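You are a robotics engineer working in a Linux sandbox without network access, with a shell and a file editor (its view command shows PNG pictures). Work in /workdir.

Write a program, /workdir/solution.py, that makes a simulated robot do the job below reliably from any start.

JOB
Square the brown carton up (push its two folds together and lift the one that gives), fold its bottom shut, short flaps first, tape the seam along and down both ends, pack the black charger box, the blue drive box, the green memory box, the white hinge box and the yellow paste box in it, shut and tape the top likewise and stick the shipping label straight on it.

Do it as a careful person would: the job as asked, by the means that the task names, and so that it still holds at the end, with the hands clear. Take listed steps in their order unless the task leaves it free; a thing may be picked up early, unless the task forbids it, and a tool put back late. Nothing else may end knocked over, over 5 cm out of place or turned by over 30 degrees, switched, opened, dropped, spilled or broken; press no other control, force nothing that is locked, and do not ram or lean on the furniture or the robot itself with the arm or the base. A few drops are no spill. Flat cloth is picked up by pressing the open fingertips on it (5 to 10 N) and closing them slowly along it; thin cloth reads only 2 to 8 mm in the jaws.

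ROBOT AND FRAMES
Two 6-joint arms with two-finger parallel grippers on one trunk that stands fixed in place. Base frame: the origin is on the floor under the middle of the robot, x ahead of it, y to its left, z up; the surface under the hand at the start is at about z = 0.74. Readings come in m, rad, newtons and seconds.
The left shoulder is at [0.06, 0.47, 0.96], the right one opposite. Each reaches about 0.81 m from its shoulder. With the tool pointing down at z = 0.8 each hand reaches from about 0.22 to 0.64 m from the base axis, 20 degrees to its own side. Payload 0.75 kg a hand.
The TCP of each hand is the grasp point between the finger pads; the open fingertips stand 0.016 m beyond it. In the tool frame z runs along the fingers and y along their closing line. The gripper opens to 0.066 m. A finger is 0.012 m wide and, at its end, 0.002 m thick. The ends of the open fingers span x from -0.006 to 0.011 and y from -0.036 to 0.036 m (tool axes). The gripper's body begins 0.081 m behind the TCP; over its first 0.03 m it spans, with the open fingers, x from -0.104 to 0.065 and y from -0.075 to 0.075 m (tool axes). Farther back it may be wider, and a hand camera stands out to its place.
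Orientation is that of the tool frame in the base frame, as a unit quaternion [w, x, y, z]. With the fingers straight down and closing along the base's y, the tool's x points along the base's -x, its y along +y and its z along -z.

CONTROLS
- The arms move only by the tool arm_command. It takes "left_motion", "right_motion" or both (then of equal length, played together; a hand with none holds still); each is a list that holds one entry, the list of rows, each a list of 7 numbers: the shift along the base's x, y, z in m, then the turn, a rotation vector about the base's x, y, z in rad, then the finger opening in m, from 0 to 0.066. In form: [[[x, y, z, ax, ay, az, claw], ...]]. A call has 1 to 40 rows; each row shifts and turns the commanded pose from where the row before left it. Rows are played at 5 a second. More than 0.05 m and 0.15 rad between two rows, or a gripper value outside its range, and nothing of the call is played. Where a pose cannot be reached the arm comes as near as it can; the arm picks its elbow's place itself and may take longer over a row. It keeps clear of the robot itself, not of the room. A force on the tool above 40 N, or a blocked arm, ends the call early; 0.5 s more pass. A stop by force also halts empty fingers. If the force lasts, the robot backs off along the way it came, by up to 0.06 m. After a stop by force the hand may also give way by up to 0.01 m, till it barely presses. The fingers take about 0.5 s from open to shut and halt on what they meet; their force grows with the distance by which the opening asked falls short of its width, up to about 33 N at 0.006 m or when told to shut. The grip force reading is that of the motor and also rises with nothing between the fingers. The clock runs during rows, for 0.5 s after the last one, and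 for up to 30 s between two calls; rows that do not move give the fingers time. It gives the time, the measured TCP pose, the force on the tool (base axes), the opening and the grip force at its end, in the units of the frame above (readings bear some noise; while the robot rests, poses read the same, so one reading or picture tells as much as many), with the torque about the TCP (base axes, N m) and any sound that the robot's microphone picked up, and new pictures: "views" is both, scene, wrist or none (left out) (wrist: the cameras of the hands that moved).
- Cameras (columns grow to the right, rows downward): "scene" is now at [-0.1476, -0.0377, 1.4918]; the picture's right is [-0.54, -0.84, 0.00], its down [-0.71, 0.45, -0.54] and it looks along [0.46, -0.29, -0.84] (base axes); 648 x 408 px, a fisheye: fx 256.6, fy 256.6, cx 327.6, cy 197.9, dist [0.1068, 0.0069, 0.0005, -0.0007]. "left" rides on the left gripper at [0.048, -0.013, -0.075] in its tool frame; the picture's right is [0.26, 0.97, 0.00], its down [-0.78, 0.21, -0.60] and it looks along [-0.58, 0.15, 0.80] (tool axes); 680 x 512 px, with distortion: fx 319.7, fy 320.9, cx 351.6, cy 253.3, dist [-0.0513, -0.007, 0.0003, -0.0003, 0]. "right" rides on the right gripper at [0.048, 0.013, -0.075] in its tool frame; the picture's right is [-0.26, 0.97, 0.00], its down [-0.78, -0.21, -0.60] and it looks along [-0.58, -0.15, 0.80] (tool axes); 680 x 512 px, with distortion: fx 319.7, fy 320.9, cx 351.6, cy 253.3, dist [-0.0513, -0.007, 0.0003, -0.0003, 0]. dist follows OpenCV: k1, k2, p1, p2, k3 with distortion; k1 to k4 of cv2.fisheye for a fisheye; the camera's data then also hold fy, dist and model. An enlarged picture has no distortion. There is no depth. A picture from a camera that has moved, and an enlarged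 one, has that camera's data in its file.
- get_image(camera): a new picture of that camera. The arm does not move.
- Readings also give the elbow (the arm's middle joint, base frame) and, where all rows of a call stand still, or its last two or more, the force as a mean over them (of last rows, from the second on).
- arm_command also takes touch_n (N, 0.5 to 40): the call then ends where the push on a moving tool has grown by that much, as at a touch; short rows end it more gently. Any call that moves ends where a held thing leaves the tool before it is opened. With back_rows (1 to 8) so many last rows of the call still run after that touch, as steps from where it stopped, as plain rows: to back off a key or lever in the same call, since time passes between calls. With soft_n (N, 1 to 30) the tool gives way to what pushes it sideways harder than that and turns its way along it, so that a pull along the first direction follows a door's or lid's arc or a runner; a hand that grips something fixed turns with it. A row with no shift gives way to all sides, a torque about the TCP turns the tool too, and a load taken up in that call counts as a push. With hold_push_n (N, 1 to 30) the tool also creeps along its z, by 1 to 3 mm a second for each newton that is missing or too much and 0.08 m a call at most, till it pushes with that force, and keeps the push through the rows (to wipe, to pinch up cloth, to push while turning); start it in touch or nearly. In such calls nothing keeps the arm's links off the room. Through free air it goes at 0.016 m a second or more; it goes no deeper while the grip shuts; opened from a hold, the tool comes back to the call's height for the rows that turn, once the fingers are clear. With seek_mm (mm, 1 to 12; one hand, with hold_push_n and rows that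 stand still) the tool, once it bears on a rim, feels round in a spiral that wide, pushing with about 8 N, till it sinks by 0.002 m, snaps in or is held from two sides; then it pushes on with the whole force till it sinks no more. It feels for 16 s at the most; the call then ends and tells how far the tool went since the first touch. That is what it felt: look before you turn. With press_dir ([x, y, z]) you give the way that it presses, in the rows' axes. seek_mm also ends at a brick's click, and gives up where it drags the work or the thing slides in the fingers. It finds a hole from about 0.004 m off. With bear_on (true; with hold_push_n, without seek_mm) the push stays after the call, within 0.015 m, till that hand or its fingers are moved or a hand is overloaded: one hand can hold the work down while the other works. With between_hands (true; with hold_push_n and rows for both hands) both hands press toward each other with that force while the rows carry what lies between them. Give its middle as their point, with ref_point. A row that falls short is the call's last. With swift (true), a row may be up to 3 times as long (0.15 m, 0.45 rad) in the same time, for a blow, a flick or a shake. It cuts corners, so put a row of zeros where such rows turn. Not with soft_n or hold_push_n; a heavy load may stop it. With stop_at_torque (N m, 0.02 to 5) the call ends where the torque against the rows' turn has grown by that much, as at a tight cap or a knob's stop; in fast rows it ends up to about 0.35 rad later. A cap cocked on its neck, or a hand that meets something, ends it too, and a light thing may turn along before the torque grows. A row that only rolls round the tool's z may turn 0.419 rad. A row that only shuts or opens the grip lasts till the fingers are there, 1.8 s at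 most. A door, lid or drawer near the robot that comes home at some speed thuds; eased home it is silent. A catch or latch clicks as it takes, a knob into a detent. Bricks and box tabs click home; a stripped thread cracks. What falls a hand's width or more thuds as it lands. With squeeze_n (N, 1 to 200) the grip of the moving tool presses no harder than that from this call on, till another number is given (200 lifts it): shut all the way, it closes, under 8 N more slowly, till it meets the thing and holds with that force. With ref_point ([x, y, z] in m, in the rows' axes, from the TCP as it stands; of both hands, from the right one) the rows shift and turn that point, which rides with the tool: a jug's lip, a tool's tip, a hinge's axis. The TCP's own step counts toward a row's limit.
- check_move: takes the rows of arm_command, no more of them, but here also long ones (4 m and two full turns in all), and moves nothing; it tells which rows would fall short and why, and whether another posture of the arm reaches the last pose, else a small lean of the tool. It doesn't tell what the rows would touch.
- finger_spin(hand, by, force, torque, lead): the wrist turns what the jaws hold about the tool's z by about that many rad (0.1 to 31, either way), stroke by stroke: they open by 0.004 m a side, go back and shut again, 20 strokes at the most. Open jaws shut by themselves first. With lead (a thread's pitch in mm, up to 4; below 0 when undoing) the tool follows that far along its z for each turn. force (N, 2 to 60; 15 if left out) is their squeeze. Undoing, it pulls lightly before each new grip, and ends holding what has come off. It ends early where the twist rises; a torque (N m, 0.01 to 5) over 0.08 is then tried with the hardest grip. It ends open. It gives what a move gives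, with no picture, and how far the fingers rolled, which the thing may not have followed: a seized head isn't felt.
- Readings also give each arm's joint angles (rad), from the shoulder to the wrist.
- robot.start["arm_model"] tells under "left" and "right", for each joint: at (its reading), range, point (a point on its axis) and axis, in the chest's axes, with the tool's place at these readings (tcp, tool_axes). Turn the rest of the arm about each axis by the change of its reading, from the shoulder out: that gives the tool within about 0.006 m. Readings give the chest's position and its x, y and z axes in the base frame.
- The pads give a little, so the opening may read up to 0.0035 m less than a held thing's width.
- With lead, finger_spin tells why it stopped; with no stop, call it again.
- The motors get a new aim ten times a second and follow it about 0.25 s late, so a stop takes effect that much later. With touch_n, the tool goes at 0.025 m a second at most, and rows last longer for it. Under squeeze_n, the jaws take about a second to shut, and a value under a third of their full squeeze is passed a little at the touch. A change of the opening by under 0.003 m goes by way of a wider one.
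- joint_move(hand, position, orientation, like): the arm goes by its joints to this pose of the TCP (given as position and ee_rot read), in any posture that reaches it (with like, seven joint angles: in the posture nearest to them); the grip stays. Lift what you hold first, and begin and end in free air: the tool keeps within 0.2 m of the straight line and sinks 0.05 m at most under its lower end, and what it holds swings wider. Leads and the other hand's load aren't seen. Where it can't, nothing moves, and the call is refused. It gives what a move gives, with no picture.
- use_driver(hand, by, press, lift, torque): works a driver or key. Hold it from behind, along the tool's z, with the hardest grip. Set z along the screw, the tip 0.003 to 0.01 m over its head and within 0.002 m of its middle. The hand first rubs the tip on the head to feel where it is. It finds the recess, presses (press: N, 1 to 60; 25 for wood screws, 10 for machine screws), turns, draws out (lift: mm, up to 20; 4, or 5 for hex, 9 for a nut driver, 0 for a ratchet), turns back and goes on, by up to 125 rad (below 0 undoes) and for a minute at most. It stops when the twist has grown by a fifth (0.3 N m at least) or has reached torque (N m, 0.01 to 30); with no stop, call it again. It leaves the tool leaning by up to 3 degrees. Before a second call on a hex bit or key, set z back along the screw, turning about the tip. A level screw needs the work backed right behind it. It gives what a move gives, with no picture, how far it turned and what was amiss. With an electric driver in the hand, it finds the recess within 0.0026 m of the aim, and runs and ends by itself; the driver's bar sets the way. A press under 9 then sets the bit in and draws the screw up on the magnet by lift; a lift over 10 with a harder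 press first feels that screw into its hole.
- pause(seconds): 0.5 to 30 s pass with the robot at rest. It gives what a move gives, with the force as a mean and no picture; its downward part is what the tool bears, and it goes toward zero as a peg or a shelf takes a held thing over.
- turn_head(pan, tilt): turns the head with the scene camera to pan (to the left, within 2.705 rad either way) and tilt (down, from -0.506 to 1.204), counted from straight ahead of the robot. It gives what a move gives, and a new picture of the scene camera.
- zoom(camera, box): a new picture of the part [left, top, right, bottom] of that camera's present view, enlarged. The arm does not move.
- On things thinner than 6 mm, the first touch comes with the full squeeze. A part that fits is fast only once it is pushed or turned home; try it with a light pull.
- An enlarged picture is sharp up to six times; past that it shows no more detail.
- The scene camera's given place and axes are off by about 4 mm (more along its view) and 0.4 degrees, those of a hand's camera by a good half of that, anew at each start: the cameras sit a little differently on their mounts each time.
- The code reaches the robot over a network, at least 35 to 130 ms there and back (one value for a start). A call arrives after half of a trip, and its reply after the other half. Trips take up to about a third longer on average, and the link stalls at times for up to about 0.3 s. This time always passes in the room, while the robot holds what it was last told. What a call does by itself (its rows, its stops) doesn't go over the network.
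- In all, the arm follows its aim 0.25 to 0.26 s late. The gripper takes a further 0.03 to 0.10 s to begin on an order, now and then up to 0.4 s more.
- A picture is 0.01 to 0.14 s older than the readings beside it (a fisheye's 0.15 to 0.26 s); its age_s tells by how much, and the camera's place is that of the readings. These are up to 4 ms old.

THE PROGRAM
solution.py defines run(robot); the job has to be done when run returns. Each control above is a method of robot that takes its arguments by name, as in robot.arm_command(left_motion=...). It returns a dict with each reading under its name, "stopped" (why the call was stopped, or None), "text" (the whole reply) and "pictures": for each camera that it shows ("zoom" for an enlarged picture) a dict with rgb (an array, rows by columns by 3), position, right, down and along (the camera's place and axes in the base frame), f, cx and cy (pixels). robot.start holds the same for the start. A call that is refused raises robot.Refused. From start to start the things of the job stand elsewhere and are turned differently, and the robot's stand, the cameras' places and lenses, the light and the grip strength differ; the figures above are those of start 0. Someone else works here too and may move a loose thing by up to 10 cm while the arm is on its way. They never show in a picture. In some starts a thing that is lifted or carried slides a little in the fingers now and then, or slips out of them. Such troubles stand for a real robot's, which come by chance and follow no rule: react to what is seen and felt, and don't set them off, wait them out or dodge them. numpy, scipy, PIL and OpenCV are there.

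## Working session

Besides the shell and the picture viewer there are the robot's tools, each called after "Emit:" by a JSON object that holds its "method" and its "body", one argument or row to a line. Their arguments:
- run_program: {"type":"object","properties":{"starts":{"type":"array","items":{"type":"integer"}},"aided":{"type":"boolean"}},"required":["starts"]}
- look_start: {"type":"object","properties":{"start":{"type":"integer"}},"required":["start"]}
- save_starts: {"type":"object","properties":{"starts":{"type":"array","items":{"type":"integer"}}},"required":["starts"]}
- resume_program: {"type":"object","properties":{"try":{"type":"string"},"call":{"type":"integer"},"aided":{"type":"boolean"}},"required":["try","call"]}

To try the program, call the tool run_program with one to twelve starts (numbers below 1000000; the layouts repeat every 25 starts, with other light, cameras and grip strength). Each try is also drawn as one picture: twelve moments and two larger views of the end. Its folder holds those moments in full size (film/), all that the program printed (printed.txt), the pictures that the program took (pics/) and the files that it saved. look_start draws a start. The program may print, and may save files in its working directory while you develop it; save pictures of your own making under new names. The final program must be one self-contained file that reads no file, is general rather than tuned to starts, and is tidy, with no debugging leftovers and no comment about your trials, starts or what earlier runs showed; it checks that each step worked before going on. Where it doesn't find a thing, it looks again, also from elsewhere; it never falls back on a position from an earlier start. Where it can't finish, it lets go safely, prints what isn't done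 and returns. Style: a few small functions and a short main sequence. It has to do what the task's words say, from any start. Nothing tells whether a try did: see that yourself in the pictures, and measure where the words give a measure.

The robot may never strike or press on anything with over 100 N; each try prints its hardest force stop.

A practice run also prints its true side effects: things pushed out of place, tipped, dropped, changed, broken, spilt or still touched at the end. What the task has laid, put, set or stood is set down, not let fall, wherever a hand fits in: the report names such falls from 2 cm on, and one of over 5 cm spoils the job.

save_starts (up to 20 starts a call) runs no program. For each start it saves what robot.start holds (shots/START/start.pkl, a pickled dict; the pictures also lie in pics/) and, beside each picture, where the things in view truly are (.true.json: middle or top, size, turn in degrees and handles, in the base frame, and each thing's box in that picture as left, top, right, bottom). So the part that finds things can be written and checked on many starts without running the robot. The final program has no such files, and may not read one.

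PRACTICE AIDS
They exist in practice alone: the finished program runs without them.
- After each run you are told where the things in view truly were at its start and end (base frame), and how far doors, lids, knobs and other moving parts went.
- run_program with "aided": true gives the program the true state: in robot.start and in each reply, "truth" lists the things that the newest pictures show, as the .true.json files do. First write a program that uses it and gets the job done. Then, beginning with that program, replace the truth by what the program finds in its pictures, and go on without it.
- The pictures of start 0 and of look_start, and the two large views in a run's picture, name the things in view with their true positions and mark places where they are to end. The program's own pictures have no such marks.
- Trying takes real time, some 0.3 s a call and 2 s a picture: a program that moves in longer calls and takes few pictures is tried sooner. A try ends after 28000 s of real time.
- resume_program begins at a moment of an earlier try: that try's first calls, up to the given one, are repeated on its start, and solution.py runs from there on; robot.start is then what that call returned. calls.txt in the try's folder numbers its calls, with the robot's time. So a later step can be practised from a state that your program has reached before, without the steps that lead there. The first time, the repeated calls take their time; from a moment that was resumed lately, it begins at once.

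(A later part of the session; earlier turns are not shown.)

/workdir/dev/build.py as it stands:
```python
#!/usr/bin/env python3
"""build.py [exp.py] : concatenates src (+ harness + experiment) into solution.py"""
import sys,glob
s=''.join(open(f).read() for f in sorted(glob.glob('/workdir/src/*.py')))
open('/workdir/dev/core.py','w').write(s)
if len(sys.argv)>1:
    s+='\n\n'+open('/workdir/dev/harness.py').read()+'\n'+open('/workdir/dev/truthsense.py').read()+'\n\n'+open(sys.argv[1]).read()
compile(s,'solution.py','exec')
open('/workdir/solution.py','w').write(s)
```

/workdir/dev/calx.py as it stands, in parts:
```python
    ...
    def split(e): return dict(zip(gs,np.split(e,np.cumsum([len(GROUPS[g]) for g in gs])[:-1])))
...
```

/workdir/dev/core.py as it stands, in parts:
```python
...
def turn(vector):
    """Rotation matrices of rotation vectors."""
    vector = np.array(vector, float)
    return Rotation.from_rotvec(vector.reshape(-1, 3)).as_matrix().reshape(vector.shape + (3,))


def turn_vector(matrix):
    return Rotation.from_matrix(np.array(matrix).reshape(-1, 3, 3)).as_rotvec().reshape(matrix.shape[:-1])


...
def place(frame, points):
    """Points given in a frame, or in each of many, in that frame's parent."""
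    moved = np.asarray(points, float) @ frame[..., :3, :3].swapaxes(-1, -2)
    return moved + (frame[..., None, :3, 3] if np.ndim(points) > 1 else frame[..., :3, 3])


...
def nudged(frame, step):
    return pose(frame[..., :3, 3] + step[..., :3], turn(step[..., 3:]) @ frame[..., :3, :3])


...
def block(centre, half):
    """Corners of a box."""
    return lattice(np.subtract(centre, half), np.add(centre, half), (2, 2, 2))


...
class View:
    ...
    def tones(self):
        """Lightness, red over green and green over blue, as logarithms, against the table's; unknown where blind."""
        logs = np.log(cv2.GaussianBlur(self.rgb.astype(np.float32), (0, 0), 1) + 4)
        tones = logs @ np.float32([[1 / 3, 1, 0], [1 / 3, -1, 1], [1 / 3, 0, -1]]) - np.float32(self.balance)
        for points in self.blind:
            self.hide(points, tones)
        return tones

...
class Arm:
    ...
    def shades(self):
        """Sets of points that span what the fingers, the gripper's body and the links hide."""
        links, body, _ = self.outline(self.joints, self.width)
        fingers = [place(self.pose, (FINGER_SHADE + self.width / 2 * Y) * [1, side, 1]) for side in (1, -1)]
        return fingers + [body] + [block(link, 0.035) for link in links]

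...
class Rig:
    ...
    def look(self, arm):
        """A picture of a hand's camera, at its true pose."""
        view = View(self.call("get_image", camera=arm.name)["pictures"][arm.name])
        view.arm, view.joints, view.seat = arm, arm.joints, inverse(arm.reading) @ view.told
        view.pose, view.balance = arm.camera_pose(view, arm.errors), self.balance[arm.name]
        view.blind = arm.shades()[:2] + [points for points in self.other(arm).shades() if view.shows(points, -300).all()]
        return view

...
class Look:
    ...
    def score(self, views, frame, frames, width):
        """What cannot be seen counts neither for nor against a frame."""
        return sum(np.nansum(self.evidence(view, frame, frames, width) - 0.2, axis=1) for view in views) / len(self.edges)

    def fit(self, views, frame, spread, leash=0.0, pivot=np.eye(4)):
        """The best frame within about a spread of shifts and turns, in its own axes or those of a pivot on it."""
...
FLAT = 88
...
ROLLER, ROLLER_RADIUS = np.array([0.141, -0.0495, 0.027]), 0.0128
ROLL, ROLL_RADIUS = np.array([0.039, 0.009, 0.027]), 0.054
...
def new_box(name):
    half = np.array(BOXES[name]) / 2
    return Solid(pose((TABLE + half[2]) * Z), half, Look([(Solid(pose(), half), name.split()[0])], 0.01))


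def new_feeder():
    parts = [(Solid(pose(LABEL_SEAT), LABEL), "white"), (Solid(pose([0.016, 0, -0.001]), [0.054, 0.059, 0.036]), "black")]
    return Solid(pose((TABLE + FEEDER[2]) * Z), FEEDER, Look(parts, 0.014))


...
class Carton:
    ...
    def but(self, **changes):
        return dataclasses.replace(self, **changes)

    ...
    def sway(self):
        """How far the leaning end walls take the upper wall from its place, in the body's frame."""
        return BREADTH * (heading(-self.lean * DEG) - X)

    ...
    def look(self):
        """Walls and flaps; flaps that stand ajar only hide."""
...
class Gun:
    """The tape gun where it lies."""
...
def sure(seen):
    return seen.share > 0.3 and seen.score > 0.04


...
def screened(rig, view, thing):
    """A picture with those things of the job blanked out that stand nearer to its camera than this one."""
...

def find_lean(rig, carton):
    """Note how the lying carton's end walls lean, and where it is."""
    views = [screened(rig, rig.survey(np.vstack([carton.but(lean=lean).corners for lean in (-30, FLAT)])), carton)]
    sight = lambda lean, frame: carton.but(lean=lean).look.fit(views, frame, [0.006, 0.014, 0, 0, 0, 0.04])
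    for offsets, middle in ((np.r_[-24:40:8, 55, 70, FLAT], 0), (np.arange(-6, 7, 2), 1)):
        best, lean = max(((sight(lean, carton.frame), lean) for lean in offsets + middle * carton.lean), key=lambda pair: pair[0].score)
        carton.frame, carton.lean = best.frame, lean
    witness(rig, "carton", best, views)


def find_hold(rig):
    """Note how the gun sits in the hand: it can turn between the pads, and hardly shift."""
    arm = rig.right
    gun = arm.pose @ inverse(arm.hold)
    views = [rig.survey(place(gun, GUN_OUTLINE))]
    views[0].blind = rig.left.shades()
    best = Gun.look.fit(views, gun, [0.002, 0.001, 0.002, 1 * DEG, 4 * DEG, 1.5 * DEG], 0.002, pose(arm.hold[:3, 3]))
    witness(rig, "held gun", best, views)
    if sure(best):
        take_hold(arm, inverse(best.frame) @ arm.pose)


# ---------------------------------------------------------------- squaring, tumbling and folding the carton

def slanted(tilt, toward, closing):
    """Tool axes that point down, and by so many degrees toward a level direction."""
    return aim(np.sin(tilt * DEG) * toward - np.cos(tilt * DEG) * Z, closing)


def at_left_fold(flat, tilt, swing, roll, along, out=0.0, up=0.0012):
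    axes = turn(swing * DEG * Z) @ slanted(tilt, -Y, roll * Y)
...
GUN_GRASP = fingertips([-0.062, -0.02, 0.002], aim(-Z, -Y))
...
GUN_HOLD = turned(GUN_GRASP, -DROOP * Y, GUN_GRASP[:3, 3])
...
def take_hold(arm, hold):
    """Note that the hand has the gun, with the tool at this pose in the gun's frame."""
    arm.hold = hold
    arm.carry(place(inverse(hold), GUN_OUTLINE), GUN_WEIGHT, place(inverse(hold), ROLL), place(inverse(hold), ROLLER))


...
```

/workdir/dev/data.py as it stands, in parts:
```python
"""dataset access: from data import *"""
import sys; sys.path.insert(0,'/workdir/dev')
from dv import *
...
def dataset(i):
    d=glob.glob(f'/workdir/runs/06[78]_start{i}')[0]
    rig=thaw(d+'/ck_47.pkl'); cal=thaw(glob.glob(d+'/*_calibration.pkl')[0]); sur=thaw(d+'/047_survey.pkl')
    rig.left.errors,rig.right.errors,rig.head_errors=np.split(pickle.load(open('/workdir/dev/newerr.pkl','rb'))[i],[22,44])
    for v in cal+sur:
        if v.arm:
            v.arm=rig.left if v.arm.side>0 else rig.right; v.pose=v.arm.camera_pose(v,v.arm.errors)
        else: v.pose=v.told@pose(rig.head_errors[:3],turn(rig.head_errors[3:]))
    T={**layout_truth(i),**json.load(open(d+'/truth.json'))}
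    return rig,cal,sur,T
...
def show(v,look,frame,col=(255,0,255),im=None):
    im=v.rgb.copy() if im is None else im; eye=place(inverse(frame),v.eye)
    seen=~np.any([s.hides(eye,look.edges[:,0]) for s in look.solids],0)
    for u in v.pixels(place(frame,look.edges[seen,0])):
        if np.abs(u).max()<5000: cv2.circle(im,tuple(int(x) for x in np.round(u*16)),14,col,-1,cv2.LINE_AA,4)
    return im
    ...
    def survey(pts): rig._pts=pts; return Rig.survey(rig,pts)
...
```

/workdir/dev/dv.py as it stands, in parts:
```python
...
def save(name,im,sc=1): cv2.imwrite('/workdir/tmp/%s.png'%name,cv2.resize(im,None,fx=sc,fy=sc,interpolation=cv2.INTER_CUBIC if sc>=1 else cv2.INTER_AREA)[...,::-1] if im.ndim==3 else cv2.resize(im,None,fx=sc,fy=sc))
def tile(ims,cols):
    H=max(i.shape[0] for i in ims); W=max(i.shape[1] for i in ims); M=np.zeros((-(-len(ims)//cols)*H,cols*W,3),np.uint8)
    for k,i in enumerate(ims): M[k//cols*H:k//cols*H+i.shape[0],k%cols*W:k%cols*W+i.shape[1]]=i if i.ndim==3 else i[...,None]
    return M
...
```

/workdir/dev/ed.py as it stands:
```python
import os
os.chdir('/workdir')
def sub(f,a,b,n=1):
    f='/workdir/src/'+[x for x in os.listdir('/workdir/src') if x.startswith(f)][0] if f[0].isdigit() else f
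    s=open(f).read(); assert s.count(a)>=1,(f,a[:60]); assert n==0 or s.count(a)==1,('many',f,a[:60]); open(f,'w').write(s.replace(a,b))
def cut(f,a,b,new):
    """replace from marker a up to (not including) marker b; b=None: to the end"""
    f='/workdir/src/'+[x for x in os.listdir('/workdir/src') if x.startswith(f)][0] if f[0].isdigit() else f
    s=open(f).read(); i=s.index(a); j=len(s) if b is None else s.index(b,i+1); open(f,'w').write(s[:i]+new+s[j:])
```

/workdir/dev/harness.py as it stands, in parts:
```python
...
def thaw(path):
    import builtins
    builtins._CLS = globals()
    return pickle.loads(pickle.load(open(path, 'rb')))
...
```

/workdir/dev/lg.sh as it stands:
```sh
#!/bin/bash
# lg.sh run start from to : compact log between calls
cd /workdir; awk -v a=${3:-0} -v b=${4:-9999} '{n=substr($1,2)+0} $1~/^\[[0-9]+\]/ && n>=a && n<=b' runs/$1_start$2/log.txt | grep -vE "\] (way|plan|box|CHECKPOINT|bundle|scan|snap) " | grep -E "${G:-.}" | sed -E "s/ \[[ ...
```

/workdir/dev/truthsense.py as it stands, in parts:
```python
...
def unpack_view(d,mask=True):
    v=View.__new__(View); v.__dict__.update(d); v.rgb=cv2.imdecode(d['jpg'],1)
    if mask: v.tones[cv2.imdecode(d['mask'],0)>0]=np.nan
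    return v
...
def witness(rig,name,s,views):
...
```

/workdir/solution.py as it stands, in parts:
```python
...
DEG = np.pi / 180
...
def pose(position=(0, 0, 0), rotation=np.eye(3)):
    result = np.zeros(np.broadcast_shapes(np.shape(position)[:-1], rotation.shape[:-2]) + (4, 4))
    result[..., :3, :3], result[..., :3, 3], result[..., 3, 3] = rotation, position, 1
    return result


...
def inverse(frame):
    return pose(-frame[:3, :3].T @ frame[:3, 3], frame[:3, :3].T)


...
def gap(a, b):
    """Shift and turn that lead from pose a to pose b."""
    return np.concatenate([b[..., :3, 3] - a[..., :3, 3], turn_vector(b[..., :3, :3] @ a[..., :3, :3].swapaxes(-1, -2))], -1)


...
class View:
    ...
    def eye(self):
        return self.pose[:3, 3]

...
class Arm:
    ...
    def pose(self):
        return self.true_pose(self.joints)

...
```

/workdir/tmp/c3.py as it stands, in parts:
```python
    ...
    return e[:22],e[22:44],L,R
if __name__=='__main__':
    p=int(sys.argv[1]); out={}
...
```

```bash
cd /workdir && cat > dev/sv.py <<'E'
#!/usr/bin/env python3
"""sv.py out cols scale pattern... : overlays of saved sightings (magenta = found, cyan = truth)"""
import sys; sys.path.insert(0,'/workdir/dev')
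from data import *
def look_of(d):
    n=d['name']; return d['thing'].look if n=='carton' else Gun.look if 'gun' in n else new_feeder().look if 'feeder' in n else new_box(n).look
if __name__=='__main__':
    ims=[]
    for pat in sys.argv[4:]:
        for f in sorted(glob.glob('/workdir/runs/'+pat)):
            d=thaw(f)
            if 'views' not in d: ims.append(unpack_view(d).rgb); continue
            for v in map(unpack_view,d['views']):
                im=v.rgb.copy(); im[np.isnan(v.tones[...,0])]//=2
                if d['true'] is not None: show(v,look_of(d),d['true'],(0,255,255),im)
                ims.append(show(v,look_of(d),d['s'].frame,im=im)); cv2.putText(im,f.split('_start')[1][:-4],(3,22),0,.7,(255,255,0),2)
    save(sys.argv[1],tile(ims,int(sys.argv[2])),float(sys.argv[3]))
E
chmod +x dev/sv.py; dev/sv.py a 3 0.7 '069_start3/109*held*' '069_start3/115*held*' '069_start3/133*held*' '069_start19/120*held*' '069_start19/144*held*' '069_start3/056*see*'
```

```text
(no output)
```

View /workdir/tmp/a.png

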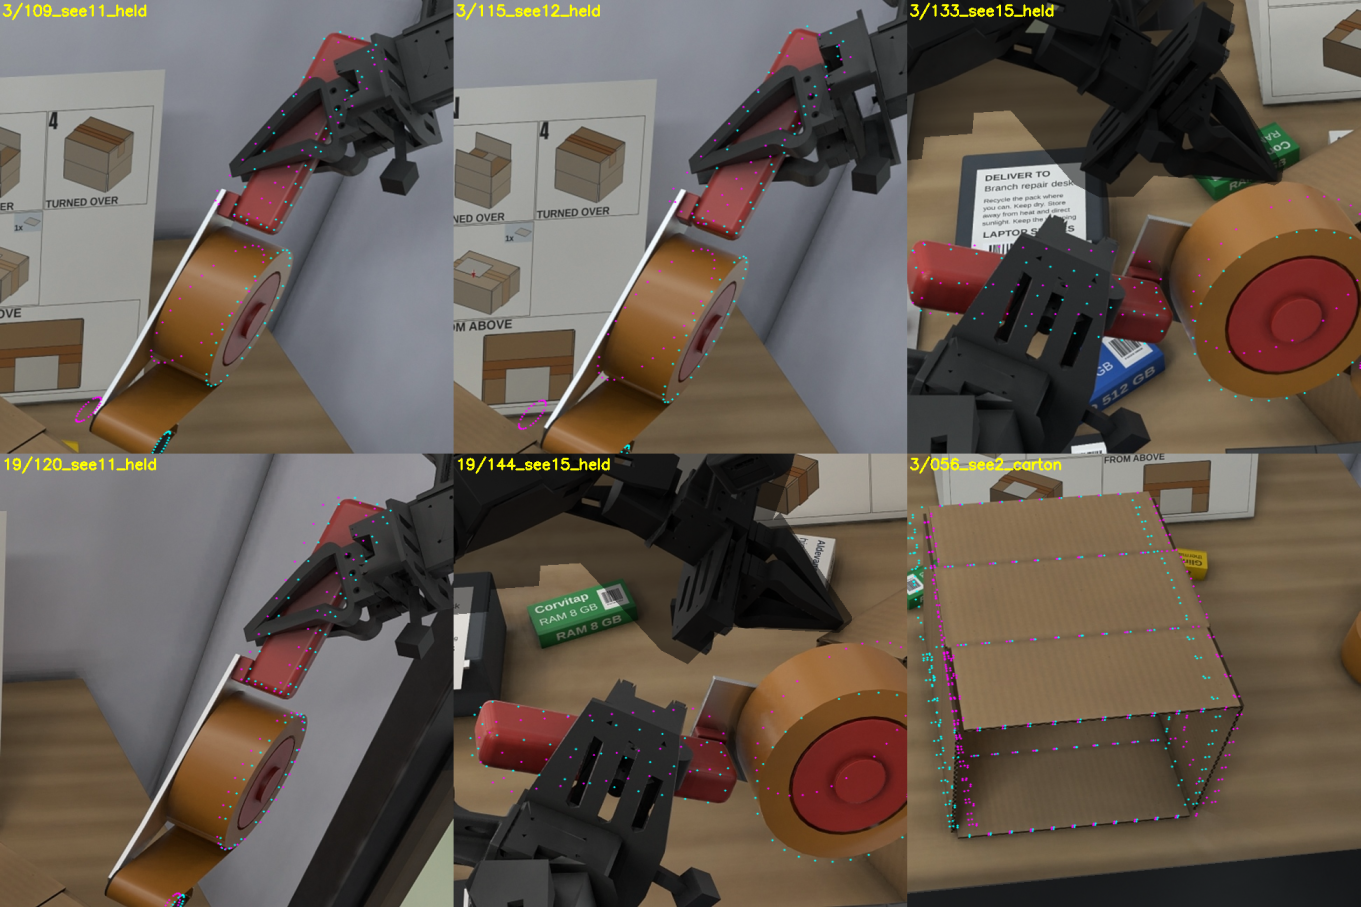

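```bash
cd /workdir && cat > tmp/h1.py <<'E'
import sys; sys.path.insert(0,'/workdir/dev')
from data import *
for f in sorted(glob.glob('/workdir/runs/069*/*held*')):
    d=thaw(f); P=pose(d['hold'][:3,3]); g=gap(np.eye(4),inverse(d['old']@P)@d['true']@P)
    print(f[-26:],np.round(g[:3]*1000),np.round(g[3:]/DEG,1))
E
python3 tmp/h1.py; G=" R p" dev/lg.sh 069 3 98 106; grep -h -A1 "truegun" runs/06[45]_start19/log.txt | grep truegun | head -8; awk '/^def find_hold/{f=1} f&&n++<8' runs/065_start19/solution.py | cut -c1-250
```

```text
start19/120_see11_held.pkl [ 1. -5. 10.] [-4.9 -4.6 -0.9]
start19/126_see12_held.pkl [ 2. -5. 12.] [-9.  -5.9  3.5]
start19/137_see14_held.pkl [ 2. -5. 12.] [ -3.5 -10.3  -3. ]
start19/144_see15_held.pkl [-1. -4. 10.] [ -4.2 -24.7  -2.9]
_start3/109_see11_held.pkl [ 1. -5. 11.] [-5.2 -5.1 -0.8]
_start3/115_see12_held.pkl [ 2. -5. 12.] [-8.3 -6.9  2.5]
_start3/126_see14_held.pkl [ 1. -5. 13.] [-4.4 -6.2 -2.9]
_start3/133_see15_held.pkl [-0. -5. 11.] [ -4.7 -21.7  -2.8]
[98] t272 R p[.345 -.649 .859] e[-1 0 1] F[1 0 2] w44.7 
[100] t274 R p[.346 -.649 .758] e[0 0 0] F[0 0 0] w44.7 
[101] t275 R p[.345 -.648 .758] e[-1 1 0] F[-2 0 4] w19.8 
[102] t279 R p[.343 -.649 .977] e[-3 0 -1] F[0 1 -7] w19.5 
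[103] t287 R p[.501 -.589 1.088] e[-2 -2 -1] F[-4 2 -6] w19.5 
[104] t292 R p[.582 -.48 1.072] e[0 0 -1] F[-5 2 -5] w19.5 
[260] truegun [  9.779  20.038 -11.427] [ 2.224 -3.934 -2.447] [-0.227 -0.017 -0.265 -0.065  0.139]
[268] truegun [-3.588 -0.443  0.123] [0.79  0.375 1.243] [ 0.195  0.087  0.213  0.067 -0.109]
[272] truegun [ 0.021 -4.491  1.26 ] [ 0.106 -0.596 -0.915] [ 0.02  -0.511 -0.143  0.041 -0.236]
[261] truegun [-0.486 -0.147 -0.853] [0.011 0.125 0.162] [-0.382  0.261 -1.15  -0.075  0.139]
[269] truegun [-3.446 -0.571 -0.153] [0.518 0.162 1.311] [ 0.07   0.258 -0.739  0.067 -0.109]
[273] truegun [ 0.2   -3.475  0.731] [ 0.53  -0.378 -0.74 ] [ 0.019 -0.511 -0.146  0.042 -0.236]
[284] truegun [-14.007   8.395 -16.806] [ 5.638  2.178 -3.353] [ 0.307 -0.354 -0.232 -0.026  0.083]
[295] truegun [-4.45  -1.728 -0.447] [ 1.198 -1.904 -3.528] [-0.185  0.55   0.182 -0.038  0.132]
def find_hold(rig):
    R=rig.right; g=R.pose@inverse(R.hold); snap(rig,'hold',block(place(g,[0.03,0,0.03]),[0.13,0.13,0.13]))
    return inverse(truegun(rig,g@pose(ROLLER))@pose(-ROLLER))@R.pose
def world_from_truth(rig,truth):
    for k in ('roll','handle'): rig.world.pop(k,None)
    for k,t in truth.items():
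        if k in BOXES or k=='label feeder': rig.world[k]=Solid(pose(t['centre'],turn(Z*t['yaw']*DEG)),np.array(t['size'])/2)
        if k=='red tape gun': rig.world['gun']=Gun(level(*t['centre'][:2],TABLE,t['yaw']*DEG))
```

```bash
cd /workdir && python3 - <<'E'
import sys; sys.path.insert(0,'/workdir/dev')
from ed import *
cut('50','def find_lean',None,'''def find_lean(rig, carton):
    """Note how the lying carton's end walls lean, and where it is."""
    views = [screened(rig, rig.survey(np.vstack([carton.but(lean=lean).corners for lean in (-30, FLAT)])), carton)]

    def sight(lean, upper_wall, spread):
        leaning = carton.but(lean=lean)
        frame = upper_wall @ pose(-leaning.sway[1] * Y)
        return leaning.look.fit(views, frame, [0.004, spread, 0, 0, 0, 2 * spread]), leaning

    best, found = max((sight(lean, carton.frame @ pose(carton.but(lean=lean).sway[1] * Y), 0.016) for lean in (*range(-20, 81, 10), FLAT)),
                      key=lambda pair: pair[0].score)
    best, found = max((sight(lean, best.frame @ pose(found.sway[1] * Y), 0.004) for lean in found.lean + np.arange(-12, 13, 1.5)
                       if lean <= FLAT), key=lambda pair: pair[0].score)
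    carton.frame, carton.lean = best.frame, found.lean
    witness(rig, "carton", best, views)


def find_hold(rig):
    """Note how the gun sits in the hand: it can turn between the pads, and hardly shift."""
    arm = rig.right
    gun, pads = arm.pose @ inverse(GUN_HOLD), pose(GUN_HOLD[:3, 3])
    views = [rig.survey(block(place(gun, ROLL), 0.11))]
    views[0].blind = rig.left.shades()
    turns = gun @ pads @ pose(0 * Z, turn(np.outer(np.arange(-35, 9) * DEG, Y))) @ inverse(pads)
    rough = turns[Gun.look.score(views, gun, turns, 0.005).argmax()]
    best = Gun.look.fit(views, rough, [0.0015, 0.001, 0.002, 2.5 * DEG, 2 * DEG, 2.5 * DEG], 0.002, pads)
    witness(rig, "held gun", best, views)
    if sure(best):
        take_hold(arm, inverse(best.frame) @ arm.pose)
''')
E
python3 dev/build.py; cat > tmp/h2.py <<'E'
import sys; sys.path.insert(0,'/workdir/dev')
from data import *
import dv
P=pose(GUN_HOLD[:3,3]); new=inverse(P@nudged(np.eye(4),np.r_[.001,-.005,.011,-5*DEG,-5*DEG,-.8*DEG])@inverse(P))@GUN_HOLD
print(new[:3,3],turn_vector(new[:3,:3]@GUN_GRASP[:3,:3].T)/DEG); dv.GUN_HOLD=new
NS=types.SimpleNamespace
for f in sorted(glob.glob('/workdir/runs/069*/*held*')):
    d=thaw(f); v=unpack_view(d['views'][0]); out=[]
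    dv.witness=lambda r,n,s,vs:out.append(s); dv.take_hold=lambda *a:0
    find_hold(NS(right=NS(pose=d['old']@d['hold']),left=NS(shades=lambda:[]),survey=lambda p:v)); s=out[0]
    g=gap(np.eye(4),inverse(d['true']@pose(ROLLER))@s.frame@pose(ROLLER)); print(f[-26:],'%.2f %.2f'%s[:2],np.round(g[:3]*1000),np.round(g[3:]/DEG,1))
for f in sorted(glob.glob('/workdir/runs/069*/*see*carton*')):
    d=thaw(f); c=d['thing']
    if c.tumbles or c.lean==FLAT or len(d['views'])>1: continue
    v=unpack_view(d['views'][0]); c.frame=c.frame@pose(c.sway[1]*Y); dv.screened=lambda r,v,c:v; t=time.time()
    find_lean(NS(survey=lambda p:v),c); print(f[-28:],c.lean,d['true'] is not None and np.round(gap(d['true'],c.frame)[:3]*1000),'%.1fs'%(time.time()-t))
E
python3 tmp/h2.py; grep -h "SEE carton h " runs/069_start{12,18,19}/log.txt | grep -v "lean 0.0\|lean 88" | cut -c1-200
```

```text
[-0.064 -0.014  0.008] [  5.014 -41.969  -1.288]
start19/120_see11_held.pkl 0.09 0.33 [ 5. 17. -2.] [-1.7  1.2  4.6]
start19/126_see12_held.pkl 0.08 0.34 [-2. -7.  4.] [-2.4 -0.9 -2.7]
start19/137_see14_held.pkl 0.05 0.27 [ 2.  7. -1.] [-2.4  0.7  1.5]
start19/144_see15_held.pkl 0.14 0.49 [ 3.  1. -4.] [-0.6  1.   0.2]
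_start3/109_see11_held.pkl 0.12 0.37 [ 3.  5. -1.] [-1.5  0.8  1.5]
_start3/115_see12_held.pkl 0.08 0.31 [-1. -3.  2.] [-2.8 -0.2 -1.3]
_start3/126_see14_held.pkl 0.05 0.26 [2. 6. 1.] [-0.4  0.1  1.6]
_start3/133_see15_held.pkl 0.15 0.49 [1. 5. 4.] [ 0.7 -1.5  0.9]
_start12/057_see2_carton.pkl 3.0 False 6.1s
_start19/056_see2_carton.pkl 0.0 False 7.5s
9_start2/056_see2_carton.pkl 70.0 False 6.8s
9_start2/088_see6_carton.pkl 86.5 [  -7. -178.    0.] 4.7s
9_start3/056_see2_carton.pkl -6.0 [  0. -19.   0.] 6.0s
[57] SEE carton h 0.17 0.58 moved 0 0 0 0.0 err ? lean 0 {'rbf': -0.0, 'rw': 90.1}
[56] SEE carton h 0.17 0.57 moved 0 0 0 0.0 err ? lean 0 {}
```

```bash
cd /workdir && ls && wc -l src/* dev/*.py
```

```text
dev
pics
runs
shots
solution.py
src
start0
tmp
   233 src/10_geometry.py
   413 src/20_robot.py
   137 src/30_calibrate.py
    88 src/35_seeing.py
   146 src/40_things.py
   169 src/50_finding.py
   267 src/60_carton.py
   264 src/65_pack.py
   175 src/70_tape.py
    87 src/75_label.py
    59 src/90_main.py
     9 dev/build.py
    23 dev/calib_start.py
    65 dev/calx.py
  2038 dev/core.py
    63 dev/data.py
     7 dev/dry.py
    47 dev/dv.py
     4 dev/e.py
     9 dev/ed.py
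    47 dev/exp1.py
    44 dev/fiterr.py
   105 dev/harness.py
    30 dev/kin.py
    46 dev/lib0.py
    30 dev/maps.py
    13 dev/mont.py
    39 dev/pickposes.py
    83 dev/sfm.py
    67 dev/sim.py
    17 dev/sv.py
    50 dev/truthsense.py
  4874 total
```

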